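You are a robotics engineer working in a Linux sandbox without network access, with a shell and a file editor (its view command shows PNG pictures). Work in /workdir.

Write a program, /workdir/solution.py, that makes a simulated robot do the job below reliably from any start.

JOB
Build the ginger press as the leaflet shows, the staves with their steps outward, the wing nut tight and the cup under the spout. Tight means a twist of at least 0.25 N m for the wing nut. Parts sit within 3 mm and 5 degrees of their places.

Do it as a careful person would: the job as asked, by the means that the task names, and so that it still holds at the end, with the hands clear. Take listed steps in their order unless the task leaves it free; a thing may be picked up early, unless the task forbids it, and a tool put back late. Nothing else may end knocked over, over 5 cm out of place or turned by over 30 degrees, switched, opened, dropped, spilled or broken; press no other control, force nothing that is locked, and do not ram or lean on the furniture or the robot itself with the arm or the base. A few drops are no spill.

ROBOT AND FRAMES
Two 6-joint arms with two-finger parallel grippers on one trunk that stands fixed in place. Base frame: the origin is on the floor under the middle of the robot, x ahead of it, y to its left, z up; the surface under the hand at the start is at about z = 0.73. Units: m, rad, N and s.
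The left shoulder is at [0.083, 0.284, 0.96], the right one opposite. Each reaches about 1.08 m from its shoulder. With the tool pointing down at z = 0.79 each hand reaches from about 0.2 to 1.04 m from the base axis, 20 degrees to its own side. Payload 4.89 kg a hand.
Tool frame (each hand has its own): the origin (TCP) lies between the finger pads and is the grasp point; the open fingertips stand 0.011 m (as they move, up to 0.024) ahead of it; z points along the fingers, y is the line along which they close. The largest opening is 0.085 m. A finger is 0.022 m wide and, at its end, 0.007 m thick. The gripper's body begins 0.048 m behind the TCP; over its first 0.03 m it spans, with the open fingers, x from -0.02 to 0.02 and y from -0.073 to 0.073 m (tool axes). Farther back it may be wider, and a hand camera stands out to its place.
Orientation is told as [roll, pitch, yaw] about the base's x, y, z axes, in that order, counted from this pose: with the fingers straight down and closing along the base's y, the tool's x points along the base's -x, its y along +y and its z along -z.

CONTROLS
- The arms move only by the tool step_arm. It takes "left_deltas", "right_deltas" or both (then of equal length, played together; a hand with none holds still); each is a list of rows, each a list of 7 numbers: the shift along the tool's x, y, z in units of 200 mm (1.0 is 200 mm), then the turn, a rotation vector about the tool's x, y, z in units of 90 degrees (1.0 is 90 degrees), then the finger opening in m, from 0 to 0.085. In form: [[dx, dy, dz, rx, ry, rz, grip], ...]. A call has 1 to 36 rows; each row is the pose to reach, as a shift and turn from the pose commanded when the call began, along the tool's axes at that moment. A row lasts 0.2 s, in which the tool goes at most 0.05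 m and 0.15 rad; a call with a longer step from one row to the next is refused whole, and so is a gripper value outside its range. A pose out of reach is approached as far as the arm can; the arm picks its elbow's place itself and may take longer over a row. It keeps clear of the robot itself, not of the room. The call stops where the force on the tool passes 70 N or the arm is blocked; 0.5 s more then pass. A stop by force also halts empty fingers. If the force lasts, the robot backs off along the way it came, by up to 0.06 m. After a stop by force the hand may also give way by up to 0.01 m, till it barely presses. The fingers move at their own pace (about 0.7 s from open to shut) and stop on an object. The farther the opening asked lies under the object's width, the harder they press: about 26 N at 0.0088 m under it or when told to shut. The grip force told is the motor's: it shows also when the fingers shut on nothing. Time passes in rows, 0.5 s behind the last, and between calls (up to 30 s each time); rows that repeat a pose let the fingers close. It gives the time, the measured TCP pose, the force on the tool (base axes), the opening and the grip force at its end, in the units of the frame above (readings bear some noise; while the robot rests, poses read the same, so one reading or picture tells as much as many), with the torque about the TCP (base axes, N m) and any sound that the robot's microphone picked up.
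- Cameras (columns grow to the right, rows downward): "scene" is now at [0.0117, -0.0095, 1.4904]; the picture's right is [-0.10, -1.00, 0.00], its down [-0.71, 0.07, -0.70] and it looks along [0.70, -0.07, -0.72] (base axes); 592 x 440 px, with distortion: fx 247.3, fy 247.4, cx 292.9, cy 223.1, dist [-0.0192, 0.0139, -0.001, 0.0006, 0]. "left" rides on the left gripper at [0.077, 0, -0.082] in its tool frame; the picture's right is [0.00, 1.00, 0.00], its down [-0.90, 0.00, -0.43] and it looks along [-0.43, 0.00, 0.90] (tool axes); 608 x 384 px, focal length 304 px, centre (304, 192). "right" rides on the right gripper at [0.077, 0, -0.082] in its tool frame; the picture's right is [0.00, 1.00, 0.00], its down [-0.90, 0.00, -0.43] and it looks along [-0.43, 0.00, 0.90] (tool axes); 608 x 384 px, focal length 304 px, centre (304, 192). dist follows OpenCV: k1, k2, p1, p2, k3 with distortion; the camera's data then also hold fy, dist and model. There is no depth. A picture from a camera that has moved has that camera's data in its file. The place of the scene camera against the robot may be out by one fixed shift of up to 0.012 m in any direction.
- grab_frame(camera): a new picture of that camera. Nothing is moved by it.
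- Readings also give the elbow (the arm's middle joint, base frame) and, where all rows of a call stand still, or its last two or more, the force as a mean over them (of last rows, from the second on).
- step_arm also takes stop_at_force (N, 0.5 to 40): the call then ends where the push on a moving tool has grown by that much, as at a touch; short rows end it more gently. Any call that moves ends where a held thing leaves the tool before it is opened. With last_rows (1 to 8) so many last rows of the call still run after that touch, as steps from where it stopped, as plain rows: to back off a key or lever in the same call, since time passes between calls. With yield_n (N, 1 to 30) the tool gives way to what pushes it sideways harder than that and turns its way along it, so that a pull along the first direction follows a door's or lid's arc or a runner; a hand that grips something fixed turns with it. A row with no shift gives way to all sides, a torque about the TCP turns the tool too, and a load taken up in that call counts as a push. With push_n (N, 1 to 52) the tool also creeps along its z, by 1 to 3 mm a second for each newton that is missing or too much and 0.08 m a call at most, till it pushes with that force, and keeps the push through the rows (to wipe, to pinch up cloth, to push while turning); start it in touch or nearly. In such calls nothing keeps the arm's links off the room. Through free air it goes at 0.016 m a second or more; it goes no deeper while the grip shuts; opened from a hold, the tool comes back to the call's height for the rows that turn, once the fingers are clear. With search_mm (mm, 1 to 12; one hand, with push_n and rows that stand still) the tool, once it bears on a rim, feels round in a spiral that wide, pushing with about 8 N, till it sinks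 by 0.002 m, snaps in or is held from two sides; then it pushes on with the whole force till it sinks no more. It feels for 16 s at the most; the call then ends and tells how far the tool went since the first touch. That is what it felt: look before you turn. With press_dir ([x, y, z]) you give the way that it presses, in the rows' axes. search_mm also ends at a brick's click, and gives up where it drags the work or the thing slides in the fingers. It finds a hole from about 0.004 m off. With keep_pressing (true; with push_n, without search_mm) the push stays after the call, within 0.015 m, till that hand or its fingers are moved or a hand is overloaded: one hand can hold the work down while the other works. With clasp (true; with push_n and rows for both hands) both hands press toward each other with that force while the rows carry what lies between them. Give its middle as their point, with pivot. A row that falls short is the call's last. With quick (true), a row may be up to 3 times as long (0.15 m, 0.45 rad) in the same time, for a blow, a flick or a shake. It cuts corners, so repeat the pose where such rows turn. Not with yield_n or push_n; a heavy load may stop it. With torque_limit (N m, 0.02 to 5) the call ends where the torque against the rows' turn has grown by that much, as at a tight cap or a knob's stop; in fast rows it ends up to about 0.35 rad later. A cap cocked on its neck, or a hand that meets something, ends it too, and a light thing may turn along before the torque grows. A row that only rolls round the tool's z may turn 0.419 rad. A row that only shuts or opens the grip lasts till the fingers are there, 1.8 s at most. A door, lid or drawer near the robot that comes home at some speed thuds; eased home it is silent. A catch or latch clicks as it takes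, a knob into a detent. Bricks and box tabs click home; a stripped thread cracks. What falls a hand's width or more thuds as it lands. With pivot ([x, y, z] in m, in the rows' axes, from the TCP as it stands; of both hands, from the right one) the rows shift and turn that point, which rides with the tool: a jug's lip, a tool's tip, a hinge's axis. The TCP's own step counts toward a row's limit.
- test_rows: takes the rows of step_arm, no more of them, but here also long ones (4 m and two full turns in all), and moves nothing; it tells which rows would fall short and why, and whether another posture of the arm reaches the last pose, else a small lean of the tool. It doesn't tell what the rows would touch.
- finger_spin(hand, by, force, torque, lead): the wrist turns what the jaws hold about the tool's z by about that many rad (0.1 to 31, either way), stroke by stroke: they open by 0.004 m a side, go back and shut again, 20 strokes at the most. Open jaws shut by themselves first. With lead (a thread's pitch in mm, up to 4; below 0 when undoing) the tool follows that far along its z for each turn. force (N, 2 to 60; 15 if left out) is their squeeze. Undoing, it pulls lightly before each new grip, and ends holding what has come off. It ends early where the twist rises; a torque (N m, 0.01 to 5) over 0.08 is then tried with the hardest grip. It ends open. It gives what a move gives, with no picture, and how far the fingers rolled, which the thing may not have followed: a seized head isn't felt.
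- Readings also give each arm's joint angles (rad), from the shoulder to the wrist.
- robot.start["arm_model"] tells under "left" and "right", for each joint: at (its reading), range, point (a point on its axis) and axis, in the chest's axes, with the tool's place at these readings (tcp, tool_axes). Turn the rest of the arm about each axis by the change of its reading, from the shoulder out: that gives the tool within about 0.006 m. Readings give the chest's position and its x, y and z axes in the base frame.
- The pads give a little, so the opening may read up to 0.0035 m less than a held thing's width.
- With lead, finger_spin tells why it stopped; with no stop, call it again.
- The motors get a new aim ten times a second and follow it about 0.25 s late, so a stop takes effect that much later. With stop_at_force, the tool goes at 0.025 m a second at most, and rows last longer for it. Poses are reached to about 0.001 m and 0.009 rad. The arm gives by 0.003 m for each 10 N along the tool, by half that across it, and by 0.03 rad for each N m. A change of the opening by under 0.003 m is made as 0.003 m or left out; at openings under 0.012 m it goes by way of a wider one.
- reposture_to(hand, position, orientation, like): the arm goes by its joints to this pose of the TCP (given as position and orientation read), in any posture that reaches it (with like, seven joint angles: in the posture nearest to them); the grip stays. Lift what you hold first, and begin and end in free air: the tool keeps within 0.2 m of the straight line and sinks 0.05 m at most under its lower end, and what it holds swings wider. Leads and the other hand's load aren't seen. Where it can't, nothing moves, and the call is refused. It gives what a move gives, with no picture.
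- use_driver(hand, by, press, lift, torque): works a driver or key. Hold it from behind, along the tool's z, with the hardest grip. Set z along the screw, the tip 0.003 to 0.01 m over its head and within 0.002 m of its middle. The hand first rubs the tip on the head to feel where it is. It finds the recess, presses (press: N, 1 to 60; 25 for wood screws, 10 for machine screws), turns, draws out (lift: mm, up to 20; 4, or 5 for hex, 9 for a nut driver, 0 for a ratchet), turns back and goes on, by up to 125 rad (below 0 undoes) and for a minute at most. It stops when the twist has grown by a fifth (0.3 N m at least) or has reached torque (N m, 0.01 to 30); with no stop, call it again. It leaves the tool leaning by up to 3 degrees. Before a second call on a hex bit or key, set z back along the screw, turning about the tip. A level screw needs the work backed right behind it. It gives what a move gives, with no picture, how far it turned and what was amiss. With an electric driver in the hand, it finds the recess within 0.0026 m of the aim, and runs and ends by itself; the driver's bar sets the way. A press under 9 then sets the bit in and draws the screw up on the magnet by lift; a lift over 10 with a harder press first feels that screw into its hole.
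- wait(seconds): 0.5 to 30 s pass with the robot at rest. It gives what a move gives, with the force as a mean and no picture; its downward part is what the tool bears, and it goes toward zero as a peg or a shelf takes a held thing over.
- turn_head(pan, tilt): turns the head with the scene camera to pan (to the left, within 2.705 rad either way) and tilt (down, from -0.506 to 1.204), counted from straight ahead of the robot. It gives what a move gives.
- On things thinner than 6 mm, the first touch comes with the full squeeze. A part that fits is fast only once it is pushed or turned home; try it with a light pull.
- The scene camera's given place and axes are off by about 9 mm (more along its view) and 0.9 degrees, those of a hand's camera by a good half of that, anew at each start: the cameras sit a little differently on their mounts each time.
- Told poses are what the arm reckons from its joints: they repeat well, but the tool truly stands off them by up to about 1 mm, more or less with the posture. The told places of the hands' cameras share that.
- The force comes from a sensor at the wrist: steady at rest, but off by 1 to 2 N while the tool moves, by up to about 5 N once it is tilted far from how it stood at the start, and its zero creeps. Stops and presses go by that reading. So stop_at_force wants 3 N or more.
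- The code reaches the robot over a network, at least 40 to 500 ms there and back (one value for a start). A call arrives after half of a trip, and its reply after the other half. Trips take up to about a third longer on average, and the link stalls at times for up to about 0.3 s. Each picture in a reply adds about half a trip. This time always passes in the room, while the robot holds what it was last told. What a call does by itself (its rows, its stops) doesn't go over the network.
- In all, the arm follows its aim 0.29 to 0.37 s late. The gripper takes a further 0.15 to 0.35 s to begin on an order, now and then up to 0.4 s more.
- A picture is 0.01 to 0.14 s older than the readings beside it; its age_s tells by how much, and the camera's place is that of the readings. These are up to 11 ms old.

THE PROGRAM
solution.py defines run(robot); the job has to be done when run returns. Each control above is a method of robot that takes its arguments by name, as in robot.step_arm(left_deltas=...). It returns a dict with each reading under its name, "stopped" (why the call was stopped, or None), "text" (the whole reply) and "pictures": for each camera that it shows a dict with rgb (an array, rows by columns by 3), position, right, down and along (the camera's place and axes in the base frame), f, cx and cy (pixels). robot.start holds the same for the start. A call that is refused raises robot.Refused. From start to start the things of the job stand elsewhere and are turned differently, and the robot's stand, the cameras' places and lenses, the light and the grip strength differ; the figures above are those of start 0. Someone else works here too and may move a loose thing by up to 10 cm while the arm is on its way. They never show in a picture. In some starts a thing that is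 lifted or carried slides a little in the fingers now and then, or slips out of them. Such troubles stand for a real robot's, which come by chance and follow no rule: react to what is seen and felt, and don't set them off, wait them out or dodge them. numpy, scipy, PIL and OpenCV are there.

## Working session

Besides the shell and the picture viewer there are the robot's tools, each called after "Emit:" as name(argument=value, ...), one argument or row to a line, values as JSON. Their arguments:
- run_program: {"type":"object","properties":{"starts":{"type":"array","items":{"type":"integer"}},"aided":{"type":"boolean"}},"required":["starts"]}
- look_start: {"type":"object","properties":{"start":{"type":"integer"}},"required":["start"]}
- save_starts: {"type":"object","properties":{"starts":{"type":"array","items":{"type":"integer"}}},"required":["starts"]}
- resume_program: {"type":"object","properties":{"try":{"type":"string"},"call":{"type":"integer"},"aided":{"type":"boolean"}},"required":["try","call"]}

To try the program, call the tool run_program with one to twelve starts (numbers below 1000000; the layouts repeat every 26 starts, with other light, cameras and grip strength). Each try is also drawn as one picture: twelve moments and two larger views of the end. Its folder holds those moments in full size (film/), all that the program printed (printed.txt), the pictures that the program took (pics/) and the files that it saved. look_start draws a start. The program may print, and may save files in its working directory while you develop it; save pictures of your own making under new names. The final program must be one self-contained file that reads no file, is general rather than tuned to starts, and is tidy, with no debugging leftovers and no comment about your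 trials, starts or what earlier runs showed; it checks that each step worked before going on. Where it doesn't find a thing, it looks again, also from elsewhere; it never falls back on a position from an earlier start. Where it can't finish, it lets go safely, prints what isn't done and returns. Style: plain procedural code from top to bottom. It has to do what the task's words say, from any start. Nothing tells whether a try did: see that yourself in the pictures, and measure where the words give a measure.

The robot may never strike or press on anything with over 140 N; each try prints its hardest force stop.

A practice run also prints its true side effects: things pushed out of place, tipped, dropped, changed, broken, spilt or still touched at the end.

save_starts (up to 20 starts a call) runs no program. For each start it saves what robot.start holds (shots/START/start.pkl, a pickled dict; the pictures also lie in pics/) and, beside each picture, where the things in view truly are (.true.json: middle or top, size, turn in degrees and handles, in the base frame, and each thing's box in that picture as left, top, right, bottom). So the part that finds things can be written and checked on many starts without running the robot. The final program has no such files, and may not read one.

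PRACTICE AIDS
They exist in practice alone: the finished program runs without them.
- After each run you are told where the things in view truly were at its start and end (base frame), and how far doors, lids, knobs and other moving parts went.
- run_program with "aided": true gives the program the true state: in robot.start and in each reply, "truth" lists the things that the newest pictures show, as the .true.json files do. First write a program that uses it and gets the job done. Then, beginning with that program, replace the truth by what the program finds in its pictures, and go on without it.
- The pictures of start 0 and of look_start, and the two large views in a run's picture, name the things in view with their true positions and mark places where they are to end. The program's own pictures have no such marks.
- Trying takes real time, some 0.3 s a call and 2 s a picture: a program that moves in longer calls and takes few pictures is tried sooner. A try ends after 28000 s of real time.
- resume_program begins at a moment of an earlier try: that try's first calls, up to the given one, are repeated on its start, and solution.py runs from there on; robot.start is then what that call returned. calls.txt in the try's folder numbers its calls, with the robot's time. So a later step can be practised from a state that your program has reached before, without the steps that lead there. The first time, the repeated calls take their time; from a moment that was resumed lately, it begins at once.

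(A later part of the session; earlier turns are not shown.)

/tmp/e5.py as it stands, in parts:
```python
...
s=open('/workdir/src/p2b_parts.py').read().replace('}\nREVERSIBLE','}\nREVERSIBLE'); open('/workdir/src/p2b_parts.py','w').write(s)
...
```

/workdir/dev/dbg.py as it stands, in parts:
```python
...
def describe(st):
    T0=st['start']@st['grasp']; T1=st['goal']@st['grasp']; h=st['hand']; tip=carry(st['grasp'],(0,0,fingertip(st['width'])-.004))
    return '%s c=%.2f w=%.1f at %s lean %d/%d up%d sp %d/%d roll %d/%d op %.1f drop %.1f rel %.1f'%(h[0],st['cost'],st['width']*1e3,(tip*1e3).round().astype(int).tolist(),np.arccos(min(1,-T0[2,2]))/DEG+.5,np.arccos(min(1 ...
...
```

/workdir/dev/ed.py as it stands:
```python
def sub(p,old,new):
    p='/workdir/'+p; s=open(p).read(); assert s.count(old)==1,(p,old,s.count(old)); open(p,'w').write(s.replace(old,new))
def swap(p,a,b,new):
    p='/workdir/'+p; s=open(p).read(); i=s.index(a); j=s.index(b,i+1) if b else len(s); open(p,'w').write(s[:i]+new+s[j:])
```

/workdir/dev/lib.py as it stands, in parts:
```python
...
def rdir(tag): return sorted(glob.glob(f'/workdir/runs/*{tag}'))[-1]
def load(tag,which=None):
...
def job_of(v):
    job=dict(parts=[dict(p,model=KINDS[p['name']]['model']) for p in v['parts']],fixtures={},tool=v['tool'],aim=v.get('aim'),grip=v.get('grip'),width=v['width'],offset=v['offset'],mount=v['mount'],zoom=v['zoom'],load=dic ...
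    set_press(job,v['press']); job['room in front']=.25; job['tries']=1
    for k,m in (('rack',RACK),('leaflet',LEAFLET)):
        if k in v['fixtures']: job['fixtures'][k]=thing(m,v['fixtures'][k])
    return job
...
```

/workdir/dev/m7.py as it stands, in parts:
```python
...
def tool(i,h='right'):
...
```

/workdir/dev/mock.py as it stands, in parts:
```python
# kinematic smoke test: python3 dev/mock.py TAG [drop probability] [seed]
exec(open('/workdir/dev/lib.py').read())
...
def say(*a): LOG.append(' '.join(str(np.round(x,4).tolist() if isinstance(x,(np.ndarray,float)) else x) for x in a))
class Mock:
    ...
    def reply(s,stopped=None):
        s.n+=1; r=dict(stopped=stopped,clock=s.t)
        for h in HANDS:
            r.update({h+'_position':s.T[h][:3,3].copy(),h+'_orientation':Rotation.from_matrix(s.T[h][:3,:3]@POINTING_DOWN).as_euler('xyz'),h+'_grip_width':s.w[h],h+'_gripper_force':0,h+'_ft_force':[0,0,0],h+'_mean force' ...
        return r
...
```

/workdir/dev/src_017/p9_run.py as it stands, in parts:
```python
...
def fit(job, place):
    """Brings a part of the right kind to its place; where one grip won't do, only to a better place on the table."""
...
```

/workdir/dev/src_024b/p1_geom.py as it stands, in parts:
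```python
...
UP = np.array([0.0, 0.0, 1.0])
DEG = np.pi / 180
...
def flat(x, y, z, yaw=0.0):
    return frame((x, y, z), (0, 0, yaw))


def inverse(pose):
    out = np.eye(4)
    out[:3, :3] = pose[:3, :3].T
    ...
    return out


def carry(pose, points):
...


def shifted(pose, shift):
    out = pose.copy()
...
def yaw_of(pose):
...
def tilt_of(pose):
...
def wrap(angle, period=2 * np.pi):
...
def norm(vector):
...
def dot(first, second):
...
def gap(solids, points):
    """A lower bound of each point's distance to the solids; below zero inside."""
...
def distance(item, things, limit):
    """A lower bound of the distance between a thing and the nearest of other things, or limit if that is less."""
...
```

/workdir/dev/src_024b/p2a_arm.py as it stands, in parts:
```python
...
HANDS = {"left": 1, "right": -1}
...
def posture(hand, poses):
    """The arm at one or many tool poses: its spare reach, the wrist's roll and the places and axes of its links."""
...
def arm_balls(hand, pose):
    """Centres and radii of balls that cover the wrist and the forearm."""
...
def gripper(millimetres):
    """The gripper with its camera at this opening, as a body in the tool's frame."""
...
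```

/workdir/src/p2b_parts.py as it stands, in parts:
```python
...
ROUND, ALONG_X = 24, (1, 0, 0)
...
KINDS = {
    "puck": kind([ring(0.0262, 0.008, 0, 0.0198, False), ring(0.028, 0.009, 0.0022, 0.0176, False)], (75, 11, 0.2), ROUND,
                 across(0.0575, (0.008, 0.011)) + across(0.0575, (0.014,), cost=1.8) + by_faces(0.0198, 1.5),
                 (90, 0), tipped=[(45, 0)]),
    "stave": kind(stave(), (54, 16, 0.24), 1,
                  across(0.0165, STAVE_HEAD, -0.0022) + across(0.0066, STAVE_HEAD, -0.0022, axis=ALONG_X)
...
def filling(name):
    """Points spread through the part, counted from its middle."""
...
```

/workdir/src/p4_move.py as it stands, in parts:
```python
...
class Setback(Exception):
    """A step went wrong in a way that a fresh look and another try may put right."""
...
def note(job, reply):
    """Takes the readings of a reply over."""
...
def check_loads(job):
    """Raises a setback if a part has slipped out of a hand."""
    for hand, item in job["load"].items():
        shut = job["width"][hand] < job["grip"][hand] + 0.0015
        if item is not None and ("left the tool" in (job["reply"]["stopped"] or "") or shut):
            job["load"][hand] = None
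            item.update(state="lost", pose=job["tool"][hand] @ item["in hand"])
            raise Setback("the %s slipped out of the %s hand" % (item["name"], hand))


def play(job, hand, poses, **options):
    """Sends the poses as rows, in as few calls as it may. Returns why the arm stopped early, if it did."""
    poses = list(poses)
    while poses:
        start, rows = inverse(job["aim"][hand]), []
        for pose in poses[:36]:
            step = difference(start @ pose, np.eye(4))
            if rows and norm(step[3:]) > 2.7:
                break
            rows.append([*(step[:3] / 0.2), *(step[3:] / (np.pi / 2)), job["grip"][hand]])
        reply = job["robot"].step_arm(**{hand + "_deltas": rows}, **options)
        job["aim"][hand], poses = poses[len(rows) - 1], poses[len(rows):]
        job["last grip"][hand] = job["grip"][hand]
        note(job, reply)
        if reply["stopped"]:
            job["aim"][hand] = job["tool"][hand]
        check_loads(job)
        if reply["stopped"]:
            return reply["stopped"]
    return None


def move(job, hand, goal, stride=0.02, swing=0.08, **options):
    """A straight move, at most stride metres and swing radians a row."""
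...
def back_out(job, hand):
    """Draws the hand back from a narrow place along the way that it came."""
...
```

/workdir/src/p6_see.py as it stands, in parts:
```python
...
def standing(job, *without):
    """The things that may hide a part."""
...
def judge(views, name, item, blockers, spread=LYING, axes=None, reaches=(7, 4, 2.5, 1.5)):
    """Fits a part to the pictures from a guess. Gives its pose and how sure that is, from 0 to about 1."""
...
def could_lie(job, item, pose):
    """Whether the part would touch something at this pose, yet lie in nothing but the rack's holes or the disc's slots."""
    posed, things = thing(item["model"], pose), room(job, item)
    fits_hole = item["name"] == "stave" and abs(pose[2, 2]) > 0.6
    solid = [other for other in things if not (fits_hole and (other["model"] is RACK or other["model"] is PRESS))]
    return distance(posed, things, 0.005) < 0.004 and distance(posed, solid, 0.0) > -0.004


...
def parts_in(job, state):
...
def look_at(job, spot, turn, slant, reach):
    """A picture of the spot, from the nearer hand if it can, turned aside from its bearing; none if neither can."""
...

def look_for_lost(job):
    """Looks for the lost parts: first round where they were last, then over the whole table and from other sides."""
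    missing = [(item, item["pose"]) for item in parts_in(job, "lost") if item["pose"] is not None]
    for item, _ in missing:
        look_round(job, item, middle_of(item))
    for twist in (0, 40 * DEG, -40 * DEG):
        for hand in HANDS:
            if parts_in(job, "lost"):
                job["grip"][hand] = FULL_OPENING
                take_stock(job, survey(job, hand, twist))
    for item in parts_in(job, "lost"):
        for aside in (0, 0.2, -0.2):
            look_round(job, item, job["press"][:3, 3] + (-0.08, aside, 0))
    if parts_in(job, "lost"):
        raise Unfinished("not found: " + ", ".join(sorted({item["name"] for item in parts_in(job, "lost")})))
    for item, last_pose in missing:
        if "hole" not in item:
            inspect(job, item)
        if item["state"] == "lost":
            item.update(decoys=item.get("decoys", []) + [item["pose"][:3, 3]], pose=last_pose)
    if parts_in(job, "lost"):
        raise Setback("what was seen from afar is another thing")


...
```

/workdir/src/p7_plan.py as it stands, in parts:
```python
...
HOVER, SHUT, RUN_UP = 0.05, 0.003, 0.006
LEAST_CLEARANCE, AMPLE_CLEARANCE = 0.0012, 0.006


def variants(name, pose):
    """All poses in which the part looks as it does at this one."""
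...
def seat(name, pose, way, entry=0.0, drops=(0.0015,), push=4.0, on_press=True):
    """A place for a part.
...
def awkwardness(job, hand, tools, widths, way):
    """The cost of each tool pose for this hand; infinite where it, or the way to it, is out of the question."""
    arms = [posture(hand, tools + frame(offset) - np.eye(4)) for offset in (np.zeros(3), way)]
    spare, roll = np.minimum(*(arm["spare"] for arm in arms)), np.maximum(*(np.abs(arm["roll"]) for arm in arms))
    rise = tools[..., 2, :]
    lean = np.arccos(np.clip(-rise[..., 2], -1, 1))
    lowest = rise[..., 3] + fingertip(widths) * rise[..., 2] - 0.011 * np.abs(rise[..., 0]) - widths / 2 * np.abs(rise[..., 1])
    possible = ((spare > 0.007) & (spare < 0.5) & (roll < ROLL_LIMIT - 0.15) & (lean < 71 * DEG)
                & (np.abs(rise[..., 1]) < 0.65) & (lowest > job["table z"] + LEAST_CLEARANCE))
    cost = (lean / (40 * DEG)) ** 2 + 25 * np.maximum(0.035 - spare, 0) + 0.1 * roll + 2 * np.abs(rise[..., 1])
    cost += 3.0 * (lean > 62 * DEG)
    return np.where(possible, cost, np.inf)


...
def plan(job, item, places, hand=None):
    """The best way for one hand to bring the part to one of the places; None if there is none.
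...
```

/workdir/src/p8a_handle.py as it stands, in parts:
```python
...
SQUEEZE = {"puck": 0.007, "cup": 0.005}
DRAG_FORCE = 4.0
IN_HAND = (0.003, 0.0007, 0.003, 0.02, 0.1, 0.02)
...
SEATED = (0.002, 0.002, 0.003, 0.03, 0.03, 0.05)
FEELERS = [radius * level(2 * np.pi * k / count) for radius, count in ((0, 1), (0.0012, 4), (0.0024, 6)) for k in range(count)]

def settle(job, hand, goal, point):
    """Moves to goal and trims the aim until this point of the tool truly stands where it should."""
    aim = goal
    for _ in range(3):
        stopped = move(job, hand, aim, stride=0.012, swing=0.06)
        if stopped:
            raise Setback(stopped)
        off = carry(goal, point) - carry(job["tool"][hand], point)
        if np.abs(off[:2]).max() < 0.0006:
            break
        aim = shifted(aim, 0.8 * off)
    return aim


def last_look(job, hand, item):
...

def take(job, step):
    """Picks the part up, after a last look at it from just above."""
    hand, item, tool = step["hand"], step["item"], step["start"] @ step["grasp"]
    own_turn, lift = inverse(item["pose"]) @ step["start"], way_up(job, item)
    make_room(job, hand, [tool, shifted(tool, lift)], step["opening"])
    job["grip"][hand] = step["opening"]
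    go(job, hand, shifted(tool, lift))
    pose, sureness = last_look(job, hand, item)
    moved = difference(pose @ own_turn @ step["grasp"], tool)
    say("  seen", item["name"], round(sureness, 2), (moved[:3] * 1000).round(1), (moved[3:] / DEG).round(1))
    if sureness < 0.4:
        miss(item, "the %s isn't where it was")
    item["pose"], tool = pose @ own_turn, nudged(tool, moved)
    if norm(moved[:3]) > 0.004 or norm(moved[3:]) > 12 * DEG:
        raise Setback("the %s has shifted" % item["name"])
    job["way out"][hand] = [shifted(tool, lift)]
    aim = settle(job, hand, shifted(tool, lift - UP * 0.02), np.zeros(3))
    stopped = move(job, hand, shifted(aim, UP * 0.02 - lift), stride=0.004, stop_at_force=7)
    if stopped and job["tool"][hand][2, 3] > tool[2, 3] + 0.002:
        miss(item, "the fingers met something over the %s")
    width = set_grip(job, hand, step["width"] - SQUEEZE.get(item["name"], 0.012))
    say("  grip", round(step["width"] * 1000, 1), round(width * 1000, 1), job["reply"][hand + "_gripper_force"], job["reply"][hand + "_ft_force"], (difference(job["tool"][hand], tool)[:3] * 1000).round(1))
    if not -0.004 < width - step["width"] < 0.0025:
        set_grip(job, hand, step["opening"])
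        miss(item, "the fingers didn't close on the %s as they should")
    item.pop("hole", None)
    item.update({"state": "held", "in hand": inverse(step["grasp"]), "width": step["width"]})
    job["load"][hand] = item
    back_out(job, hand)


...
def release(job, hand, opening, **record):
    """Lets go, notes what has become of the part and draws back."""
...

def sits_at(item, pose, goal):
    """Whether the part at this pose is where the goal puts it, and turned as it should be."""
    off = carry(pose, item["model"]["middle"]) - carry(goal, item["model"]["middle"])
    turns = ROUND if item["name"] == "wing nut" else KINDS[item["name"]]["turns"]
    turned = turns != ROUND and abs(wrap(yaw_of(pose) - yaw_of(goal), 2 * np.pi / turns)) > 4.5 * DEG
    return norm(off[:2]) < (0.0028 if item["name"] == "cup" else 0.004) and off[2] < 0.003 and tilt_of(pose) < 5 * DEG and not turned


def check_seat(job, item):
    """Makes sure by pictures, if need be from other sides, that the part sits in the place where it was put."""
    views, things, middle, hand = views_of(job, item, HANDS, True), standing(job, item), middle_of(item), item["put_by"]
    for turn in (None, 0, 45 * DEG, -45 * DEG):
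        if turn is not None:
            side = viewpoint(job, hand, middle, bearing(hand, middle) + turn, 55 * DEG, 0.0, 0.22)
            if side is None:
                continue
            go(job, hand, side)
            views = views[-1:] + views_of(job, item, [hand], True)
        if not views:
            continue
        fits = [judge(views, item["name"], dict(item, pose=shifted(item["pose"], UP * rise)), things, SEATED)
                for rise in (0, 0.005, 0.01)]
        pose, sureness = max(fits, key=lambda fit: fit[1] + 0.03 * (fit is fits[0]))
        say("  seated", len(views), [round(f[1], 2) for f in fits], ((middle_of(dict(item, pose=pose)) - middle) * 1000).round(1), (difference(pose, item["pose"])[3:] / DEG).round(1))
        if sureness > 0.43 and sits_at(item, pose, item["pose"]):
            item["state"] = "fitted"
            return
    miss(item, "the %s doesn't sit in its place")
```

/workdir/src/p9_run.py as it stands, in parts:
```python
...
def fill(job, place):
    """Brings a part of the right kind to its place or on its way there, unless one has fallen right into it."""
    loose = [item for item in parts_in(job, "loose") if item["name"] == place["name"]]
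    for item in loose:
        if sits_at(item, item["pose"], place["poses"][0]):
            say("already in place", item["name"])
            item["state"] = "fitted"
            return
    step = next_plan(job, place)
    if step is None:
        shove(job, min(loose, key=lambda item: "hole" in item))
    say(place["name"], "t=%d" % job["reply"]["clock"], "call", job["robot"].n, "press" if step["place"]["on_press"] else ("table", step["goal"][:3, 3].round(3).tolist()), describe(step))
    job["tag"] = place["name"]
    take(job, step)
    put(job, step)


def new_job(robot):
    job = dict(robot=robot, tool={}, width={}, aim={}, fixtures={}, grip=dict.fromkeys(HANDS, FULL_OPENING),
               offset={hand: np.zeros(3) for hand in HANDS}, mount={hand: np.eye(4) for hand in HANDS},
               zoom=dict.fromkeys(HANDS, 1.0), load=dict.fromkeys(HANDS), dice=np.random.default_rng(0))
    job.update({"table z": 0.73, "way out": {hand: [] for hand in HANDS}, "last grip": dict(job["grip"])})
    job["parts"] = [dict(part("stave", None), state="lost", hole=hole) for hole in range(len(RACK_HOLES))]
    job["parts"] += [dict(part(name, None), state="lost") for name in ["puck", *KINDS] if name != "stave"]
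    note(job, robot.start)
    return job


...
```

```bash
cd /workdir && grep -v "anchor\|  v[0-9]" runs/026_start52/out.txt | head -32 | cut -c1-170; echo ......; grep -v "anchor\|  v[0-9]" runs/026_start35/out.txt | grep -A200 -m1 "^block" | grep -v "stroke\|  nut \|identify\|in hand\|   # " | head -40 | cut -c1-150
```

```text
puck t=130 call 46 press l c=2.49 w=57.5 at [0, 0, 11] lean 30/30 up0 sp 313/183 roll -6/2 op 75.5 drop 6.0 rel 75.5
  seen puck 0.78 [-0.5, -1.0, -0.1] [0.1, 0.1, -0.0]
  grip 57.5 58.1 28.4 [-0.8, -0.2, 0.6] [0.4, 0.6, -0.1]
  in hand 2 0.77 0.77 [-0.3, -0.0, 0.4] [-0.1, -0.3, 0.0] foot [0.5, -0.1, -0.2] w 58.1
  entry [0.0, 0.0, 0.0] off [-0.0, 0.5, 102.4] False [-0.2, -0.6, 0.2]
  down 5.9 False [0.0, -0.4, 1.4]
  seated 2 [0.76, 0.76, 0.76] [-0.2, 0.2, 0.3] [0.4, -0.3, 0.0]
puck t=215 call 70 press r c=2.92 w=57.5 at [5, 0, 14] lean 30/30 up0 sp 186/131 roll 2/-7 op 75.5 drop 1.5 rel 75.5
  seen puck 0.8 [-1.2, -0.6, 0.3] [-0.0, 0.0, -0.0]
  grip 57.5 57.6 25.1 [0.6, 0.2, 0.6] [0.6, -0.3, 0.3]
   # 80 step_arm  heard: thud
INJECT puck [0.8778, -0.0412, 0.9463]
SETBACK the puck slipped out of the right hand
    identify puck 11 0.73
  search_round puck loose 0.73 ([0.8307, 0.0449, 0.8202], [0.01, 0.02, 1.0], 16)
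    identify puck 1 0.72
    identify puck 16 0.73
  search_round puck loose 0.73 ([0.8304, 0.0443, 0.8203], [-0.0, -0.03, 1.0], 11)
already in place puck
stave t=283 call 92 press l c=1.85 w=16.5 at [-2, 0, 66] lean 15/15 up0 sp 332/87 roll 0/-19 op 27.5 drop 1.5 rel 34.5
  rack 0.82 [0.3, -1.1, -0.7, 0.1]
  seen stave 0.93 [-0.5, -0.9, -0.8] [-0.1, -0.2, -0.0]
  grip 16.5 16.5 31.7 [-0.2, 0.0, 1.0] [-0.6, -0.4, 0.2]
  in hand 2 0.87 0.87 [-1.0, 0.1, -0.0] [-0.6, -0.3, -0.0] foot [1.5, -0.1, 0.3] w 16.5
  entry [0.0, 0.0, 0.0] off [0.1, -0.3, 7.1] False [-0.6, 0.2, 0.3]
  down 1.3 False [-0.3, 0.0, 0.3]
  seated 2 [0.87, 0.85, 0.75] [-0.0, 0.1, -0.9] [0.4, -0.7, 0.0]
stave t=331 call 113 press l c=3.20 w=6.6 at [-2, 5, 66] lean 30/30 up1 sp 278/76 roll 79/98 op 24.6 drop 1.5 rel 12.6
  rack 0.81 [0.2, 0.5, 0.0, -0.2]
  seen stave 0.89 [0.7, 0.8, -0.0] [-0.1, 0.4, 0.0]
  grip 6.6 6.4 31.0 [-0.8, 0.6, -0.6] [0.2, -0.0, 0.1]
  in hand 2 0.81 0.81 [1.3, -0.6, -0.3] [0.4, -0.6, 0.1] foot [1.0, -0.2, 0.9] w 6.4
......
block t=922 call 422 press r c=1.07 w=28.0 at [0, 0, 10] lean 0/0 up0 sp 183/29 roll 37/70 op 46.0 drop 1.5 rel 46.0
  seen block 0.78 [0.4, 0.4, -0.3] [0.0, -0.0, 0.0]
  grip 28.0 28.1 36.0 [-0.4, -0.8, 0.2] [0.4, -0.3, -0.9]
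  entry [0.0, 0.0, 0.0] off [0.0, -0.4, 34.6] False [-0.9, -0.4, -0.1]
INJECT block [0.83, -0.0064, 0.9138]
SETBACK the block slipped out of the right hand
  search_round block loose 0.73 ([0.8298, -0.0051, 0.8859], [0.0, 0.0, 1.0], -91)
  search_round block loose 0.71 ([0.83, -0.0046, 0.8857], [-0.0, -0.0, 1.0], -90)
already in place block
washer t=1003 call 455 press r c=1.50 w=28.0 at [0, 0, 8] lean 0/0 up0 sp 36/26 roll -39/-4 op 46.0 drop 1.5 rel 46.0
  seen washer 0.81 [-0.0, 0.4, 0.1] [-0.0, -0.0, -0.0]
  grip 28.0 28.1 35.8 [-0.1, -0.3, -0.1] [-0.1, 0.9, 0.2]
  entry [0.0, 0.0, 0.0] off [-0.2, -0.0, 18.2] False [-0.3, -0.2, -0.3]
  down 1.6 False [-0.4, 0.1, -0.3]
  seated 2 [0.76, 0.75, 0.43] [0.5, -0.2, -0.7] [-0.1, -0.6, -0.0]
wing nut t=1049 call 475 ('table', [0.717, -0.22, 0.73]) r c=4.43 w=57.4 at [0, 0, 19] lean 30/60 up1 sp 124/127 roll 85/-31 op 75.4 drop 0.0 rel 75.4
  seen wing nut 0.8 [0.7, -0.4, 0.0] [-0.0, 0.0, 0.1]
  grip 57.4 58.1 36.1 [-0.8, -1.3, 2.5] [-0.0, -0.4, -0.2]
  lowered 2.6
wing nut t=1084 call 491 press r c=0.35 w=24.0 at [0, 0, 12] lean 15/15 up0 sp 307/90 roll 26/0 op 42.0 drop -1.0 rel 42.0
  seen wing nut 0.76 [-0.1, 1.1, 0.1] [0.0, 0.0, 0.4]
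  grip 24.0 24.2 36.4 [-0.7, -0.7, 0.8] [-0.1, -0.5, -0.2]
INJECT wing nut [0.8246, -0.0082, 0.9487]
SETBACK the wing nut slipped out of the right hand
  search_round wing nut loose 0.8 ([0.6579, -0.0399, 0.7424], [0.03, -1.0, 0.01], -99)
wing nut t=1145 call 517 ('table', [0.704, -0.212, 0.742]) r c=1.01 w=57.4 at [0, 0, 19] lean 2/0 up0 sp 214/238 roll -31/-35 op 75.4 drop 0.0 rel 75.
  seen wing nut 0.76 [-0.2, -0.1, 0.1] [-0.0, 0.0, 0.1]
  grip 57.4 58.1 35.4 [-0.4, 0.0, 0.3] [0.2, 0.2, 0.1]
  lowered 1.5
wing nut t=1179 call 533 ('table', [0.817, -0.24, 0.73]) r c=4.80 w=57.4 at [0, 4, 15] lean 45/45 up0 sp 80/169 roll -20/104 op 75.4 drop 0.0 rel 75.4
  seen wing nut 0.71 [1.3, 1.4, 0.1] [0.0, -0.0, 0.1]
  grip 57.4 58.1 35.4 [0.5, -0.6, 1.1] [0.1, 0.2, 0.2]
  lowered 0.1
wing nut t=1208 call 548 press r c=0.43 w=24.0 at [0, 0, 12] lean 15/15 up0 sp 213/90 roll -3/0 op 42.0 drop -1.0 rel 42.0
  seen wing nut 0.69 [-1.0, -1.6, 0.0] [0.0, 0.0, -0.2]
  grip 24.0 24.2 35.2 [-1.4, -0.3, 0.2] [-0.2, 0.3, 0.1]
  entry [0.0, 0.0, 0.0] off [-0.4, 0.2, 0.1] True [1.0, 1.5, 1.0]
  down 0.1 False [-0.2, 2.2, 2.8]
  seated 2 [0.74, 0.74, 0.48] [-0.5, -0.3, 0.7] [0.3, 0.7, -0.4]
swing right 0.0 -71.6329 128.3671
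```

```bash
cd /workdir && cat > /tmp/q.py <<'EOF'
exec(open('/workdir/dev/lib.py').read())
def metas(tag):
    V=[]
    with open(rdir(tag)+'/views.pkl','rb') as f:
        while True:
            try: v=pickle.load(f); v.pop('rgb'); V.append(v)
            except EOFError: return V
def feat(h,T):
    a=posture(h,T); c,r=arm_balls(h,T); hd=np.arctan2(a['ahead'][1],a['ahead'][0])/DEG*HANDS[h]
    fore=(gap(gripper(85)['solids'],carry(inverse(T),c[16:]))-r[16:]).min()
    return [hd,T[:3,2]@a['ahead'],T[:3,2]@np.cross(UP,a['ahead'])*HANDS[h],a['link'][2],a['link']@a['ahead'],a['roll']/DEG,fore*1e3,a['spare']*1e3]
print('heading, axis.ahead, axis.out, link z, link.ahead, roll, hand-forearm, spare')
for tag,calls in (('026_start43',(567,574)),('026_start38',(735,758))):
    for v in metas(tag):
        if v['call'] in calls: print(tag,v['tool']['left'][:3,3].round(2),np.round(feat('left',v['tool']['left']),2).tolist(),v['tool']['right'][:3,3].round(2))
F=[]
for d in glob.glob('/workdir/runs/02[0146]_start*'):
    tag=d.split('/')[-1]
    for v in metas(tag):
        if tag in('026_start43','026_start38') and v['tag']=='wing nut': continue
        F+=[feat(h,v['tool'][h]) for h in HANDS]
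F=np.array(F); print(len(F)); print(np.round(np.percentile(F,(0,.1,1,50,99,99.9,100),axis=0),2))
last=None
for v in metas('026_start35'):
    for t in v['truth'] or ():
        if t['name']=='pressing block' and t['yaw']!=last: last=t['yaw']; print(v['call'],v['tag'],last,end='; ')
EOF
python3 /tmp/q.py; grep "out of reach" runs/026_start30/out.txt | cut -c1-200
```

```text
heading, axis.ahead, axis.out, link z, link.ahead, roll, hand-forearm, spare
026_start43 [ 0.7  -0.24  0.82] [-50.07, 0.13, 0.84, 0.24, 0.97, -112.1, -1.19, 31.99] [ 0.56 -0.5   1.02]
026_start43 [ 0.7  -0.24  0.82] [-50.12, 0.13, 0.84, 0.24, 0.97, -112.02, -1.24, 31.16] [ 0.56 -0.5   1.02]
026_start38 [ 0.71 -0.09  0.82] [-43.28, 0.16, 0.84, 0.3, 0.95, -119.1, 1.37, 126.78] [ 0.56 -0.5   1.02]
026_start38 [ 0.71 -0.09  0.82] [-43.09, 0.17, 0.84, 0.32, 0.95, -119.06, 1.56, 129.34] [ 0.56 -0.5   1.02]
15216
[[-4.6290e+01 -7.2000e-01 -9.3000e-01 -8.2000e-01  3.9000e-01 -1.6594e+02
  -3.0870e+01  4.5800e+00]
 [-4.1560e+01 -5.0000e-01 -9.3000e-01 -6.8000e-01  5.4000e-01 -1.5991e+02
  -1.4430e+01  8.5200e+00]
 [-3.3870e+01 -3.5000e-01 -7.5000e-01 -3.5000e-01  6.4000e-01 -1.4367e+02
   2.4260e+01  1.1800e+01]
 [-9.9300e+00  4.0000e-02 -0.0000e+00  5.0000e-02  9.9000e-01 -1.1500e+00
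   6.6810e+01  1.6516e+02]
 [ 2.4660e+01  7.7000e-01  4.9000e-01  7.7000e-01  1.0000e+00  1.4019e+02
   1.2982e+02  3.4843e+02]
 [ 4.4520e+01  7.7000e-01  7.5000e-01  8.4000e-01  1.0000e+00  1.6032e+02
   1.5400e+02  4.6477e+02]
 [ 6.0560e+01  8.9000e-01  8.6000e-01  9.2000e-01  1.0000e+00  1.6742e+02
   1.5411e+02  5.2930e+02]]
2 cal -120.0; 433 block -90.0; 511 wing nut -76.0; 749 screw -77.0;    # 608 step_arm  right hand out of reach, approached as far as the arm can: row 2 (row 2: the arm would meet the other arm; short by 0.008 m and 0.0 rad)
```

```bash
cd /workdir && cp -r src dev/src_026 && cat > /tmp/e6.py <<'EOF'
exec(open('/workdir/dev/ed.py').read())
# A: a lost part can't lie inside another
sub('src/p6_see.py','''    return distance(posed, things, 0.005) < 0.004 and distance(posed, solid, 0.0) > -0.004''',
'''    inner = carry(pose, filling(item["name"]) + item["model"]["middle"])
    shared = max(np.mean(gap(other["model"]["solids"], carry(inverse(other["pose"]), inner)) < 0) for other in solid)
    return distance(posed, things, 0.005) < 0.004 and distance(posed, solid, 0.0) > -0.004 and shared < 0.35''')
swap('src/p8a_handle.py','def sits_at(','def check_seat','''def turn_from(item, pose, goal):
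    """How far the part at this pose is turned from the goal; not at all where its turn doesn't matter."""
    turns = KINDS[item["name"]]["turns"]
    return 0.0 if turns == ROUND or item["name"] == "wing nut" else wrap(yaw_of(pose) - yaw_of(goal), 2 * np.pi / turns)


def sits_at(item, pose, goal):
    """Whether the part at this pose is where the goal puts it, and turned as it should be."""
    off = carry(pose, item["model"]["middle"]) - carry(goal, item["model"]["middle"])
    return (norm(off[:2]) < PLAY.get(item["name"], 0.004) and -0.007 < off[2] < 0.003 and tilt_of(pose) < 5 * DEG
            and abs(turn_from(item, pose, goal)) < (4.5 if item["name"] == "stave" else 3.5) * DEG)


''')
sub('src/p8a_handle.py','DRAG_FORCE = 4.0','PLAY = {"wide hoop": 0.0026, "narrow hoop": 0.0024, "cup": 0.0028}\nDRAG_FORCE = 4.0')
# C: poses that the arm doesn't reach
sub('src/p4_move.py','''        job["aim"][hand], poses = poses[len(rows) - 1], poses[len(rows):]
        job["last grip"][hand] = job["grip"][hand]
        note(job, reply)
        if reply["stopped"]:
            job["aim"][hand] = job["tool"][hand]
''','''        goal, poses = poses[len(rows) - 1], poses[len(rows):]
        job["aim"][hand], job["last grip"][hand] = goal, job["grip"][hand]
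        note(job, reply)
        if reply["stopped"]:
            job["aim"][hand] = job["tool"][hand]
        elif "out of reach" in reply["text"] and norm(job["tool"][hand][:3, 3] - goal[:3, 3]) > 0.004:
            job["out of reach"][hand].append(goal)
''')
sub('src/p7_plan.py','''    cost = (lean / (40 * DEG)) ** 2 +''','''    possible &= HANDS[hand] * dot(tools[..., :3, 2], np.cross(UP, arms[0]["ahead"])) < MOST_OUTWARD
    for pose in job["out of reach"][hand]:
        possible &= np.linalg.norm((tools - pose) * (0.2, 0.2, 0.2, 1), axis=(-2, -1)) > 0.12
    cost = (lean / (40 * DEG)) ** 2 +''')
sub('src/p7_plan.py','''LEAST_CLEARANCE, AMPLE_CLEARANCE = 0.0012, 0.006
''','''LEAST_CLEARANCE, AMPLE_CLEARANCE = 0.0012, 0.006
# Fingers that point farther to the arm's own side than this sine bring the hand against the forearm.
MOST_OUTWARD = 0.73
''')
sub('src/p8a_handle.py','''        aim = shifted(aim, 0.8 * off)
    return aim''','''        aim = shifted(aim, 0.8 * off)
    if norm(off) > 0.004:
        raise Setback("the %s hand doesn't get where it is sent" % hand)
    return aim''')
sub('src/p8a_handle.py','''    if stopped and job["tool"][hand][2, 3] > tool[2, 3] + 0.002:''','''    if job["tool"][hand][2, 3] > tool[2, 3] + (0.002 if stopped else 0.005):''')
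sub('src/p9_run.py','''    job.update({"table z": 0.73, "way out": {hand: [] for hand in HANDS}, "last grip": dict(job["grip"])})
''','''    job.update({"table z": 0.73, "last grip": dict(job["grip"])})
    job["way out"], job["out of reach"] = {hand: [] for hand in HANDS}, {hand: [] for hand in HANDS}
''')
sub('dev/lib.py',"job['tries']=1","job['tries']=1; job['out of reach']={h:[] for h in HANDS}")
sub('dev/mock.py',"r=dict(stopped=stopped,clock=s.t)","r=dict(stopped=stopped,clock=s.t,text='')")
# D: parts turned by something that fell on them
sub('src/p8a_handle.py','''def take(job, step):
    """Picks the part up, after a last look at it from just above."""''','''def take(job, step):
    """Grips the part, after a last look at it from just above."""''')
sub('src/p8a_handle.py','''    job["load"][hand] = item
    back_out(job, hand)
''','''    job["load"][hand] = item
''')
sub('src/p9_run.py','''    take(job, step)
''','''    take(job, step)
    back_out(job, step["hand"])
''')
sub('src/p4_move.py','''            job["load"][hand] = None
            item.update(state="lost",''','''            job["load"][hand], job["shaken"] = None, True
            item.update(state="lost",''')
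open('/workdir/src/p8a_handle.py','a').write('''

def turn_back(job, item):
    """Grips a fitted part that has been turned, and turns it back about the spindle without lifting it."""
    step = plan(job, item, [seat(item["name"], item["pose"], [UP * HOVER], drops=(0.0,))])
    say("turn back", item["name"], step and describe(step))
    if step is not None:
        hand, press = step["hand"], job["press"]
        take(job, step)
        back = press @ flat(0, 0, 0, -turn_from(item, item["pose"], item["goal"])) @ inverse(press)
        move(job, hand, back @ job["aim"][hand], stride=0.002, swing=0.03, stop_at_force=8)
        job["way out"][hand] = [back @ pose for pose in job["way out"][hand]]
        release(job, hand, step["opening"], pose=back @ item["pose"], state="fitted")


def true_up(job):
    """Looks whether a falling part has turned a fitted hoop or the block, and turns the first such one back."""
    clamped = any(item.get("tight") for item in job["parts"])
    items = [item for item in parts_in(job, "fitted") if "hoop" in item["name"] or (item["name"] == "block" and not clamped)]
    spot = job["press"][:3, 3] + 0.04 * UP
    views = [view for turn in (-50, 50) for view in look_at(job, spot, turn, 35, 0.21)] if items else []
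    for item in items:
        guesses = [dict(item, pose=item["pose"] @ flat(0, 0, 0, turn * DEG), state="placed") for turn in (0, 25, -25, 55, -55, 90)]
        fits = [judge(views, item["name"], guess, standing(job, item), SPUN) for guess in guesses if views]
        pose, sureness = max(fits, key=lambda fit: fit[1] + 0.03 * (fit is fits[0]), default=(None, 0.0))
        say("  true_up", item["name"], [round(f[1], 2) for f in fits], fits and round(turn_from(item, pose, item["goal"]) / DEG, 1))
        if sureness > 0.5 and abs(turn_from(item, pose, item["goal"])) > 3.5 * DEG and item.get("turned back", 0) < 2:
            item.update({"pose": pose, "turned back": item.get("turned back", 0) + 1})
            turn_back(job, item)
            raise Setback("the %s had been turned" % item["name"])
    job["shaken"] = False
''')
sub('src/p8a_handle.py','FEELERS = [','SPUN = (0.0015, 0.0015, 0.001, 0.01, 0.01, 0.3)\nFEELERS = [')
sub('src/p9_run.py','''        look_for_lost(job)
        fill(job, seats[0])''','''        look_for_lost(job)
        if job["shaken"]:
            true_up(job)
        fill(job, seats[0])''')
sub('src/p9_run.py','''            item["state"] = "fitted"
''','''            item.update(state="fitted", goal=place["poses"][0])
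''')
sub('src/p9_run.py','load=dict.fromkeys(HANDS), dice=','load=dict.fromkeys(HANDS), shaken=False, dice=')
EOF
python3 /tmp/e6.py && cat > /tmp/q.py <<'EOF'
import glob,re,collections,numpy as np
S=collections.defaultdict(list)
for f in sorted(glob.glob('/workdir/runs/02[0-6]_start*/out.txt')):
    if '026_start52' in f: continue
    for l in open(f):
        m=re.match(r'^([a-z ]+) t=\d+ call',l)
        if m: cur=m.group(1)
        m=re.match(r'^  seated \d \[.*?\] (\[.*?\]) (\[.*?\])',l)
        if m: a,b=eval(m.group(1)),eval(m.group(2)); S[cur].append((np.hypot(*a[:2]),a[2],abs(b[2])))
for k,v in S.items(): v=np.array(v); print(k,len(v),'dr',np.sort(v[:,0])[-3:].round(1),'dz',v[:,1].min(),v[:,1].max(),'yaw',np.sort(v[:,2])[-3:])
EOF
python3 /tmp/q.py; grep -n "wing nut slipped" -A4 runs/026_start35/out.txt | cut -c1-100; grep -n "^wing nut t=1145" -B5 runs/026_start35/out.txt | cut -c1-100
```

```text
puck 74 dr [2.  2.  2.1] dz -0.3 1.0 yaw [0.7 0.8 0.8]
stave 366 dr [1.6 1.9 2. ] dz -2.2 13.2 yaw [4.2 5.2 7.4]
wide hoop 30 dr [1.6 1.6 2.2] dz -0.7 3.1 yaw [0.9 0.9 1.1]
narrow hoop 31 dr [1.5 1.7 1.9] dz -0.4 1.0 yaw [1.1 1.1 1.3]
plate 31 dr [1.3 1.3 1.4] dz -0.6 3.0 yaw [0.2 0.6 1.2]
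block 29 dr [1.1 1.1 1.2] dz -0.8 0.8 yaw [0.8 0.8 0.9]
washer 30 dr [1.3 1.4 1.7] dz -0.9 0.6 yaw [0.3 0.4 0.4]
wing nut 29 dr [2.4 2.6 2.9] dz -0.6 2.2 yaw [0.8 1.  1.2]
cup 34 dr [1.8 2.1 3. ] dz 0.3 5.4 yaw [1.1 1.1 1.2]
337:SETBACK the wing nut slipped out of the right hand
338-   # 510 step_arm  heard: thud
339-    v128 r call 511
340-    v129 r call 513
341-    v130 r call 515
340-    v129 r call 513
341-    v130 r call 515
342-    v131 r call 517
343-    identify wing nut 2 0.8
344-  search_round wing nut loose 0.8 ([0.6579, -0.0399, 0.7424], [0.03, -1.0, 0.01], -99)
345:wing nut t=1145 call 517 ('table', [0.704, -0.212, 0.742]) r c=1.01 w=57.4 at [0, 0, 19] lean 2/
```

```bash
cd /workdir; ls; wc -l src/*.py; cat dev/build.sh
```

```text
dev
mont.py
pics
runs
shots
solution.py
src
start0
view
   204 src/p1_geom.py
   120 src/p2a_arm.py
   155 src/p2b_parts.py
   173 src/p3_fit.py
   248 src/p4_move.py
   198 src/p5_press.py
   484 src/p6_see.py
   359 src/p7_plan.py
   356 src/p8a_handle.py
   124 src/p8b_nut.py
   106 src/p9_run.py
  2527 total
#!/bin/bash
# build.sh [extra dev files...]
cd /workdir; cat src/p*.py "$@" > solution.py; python -m py_compile solution.py && rm -rf __pycache__; wc -l solution.py
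```

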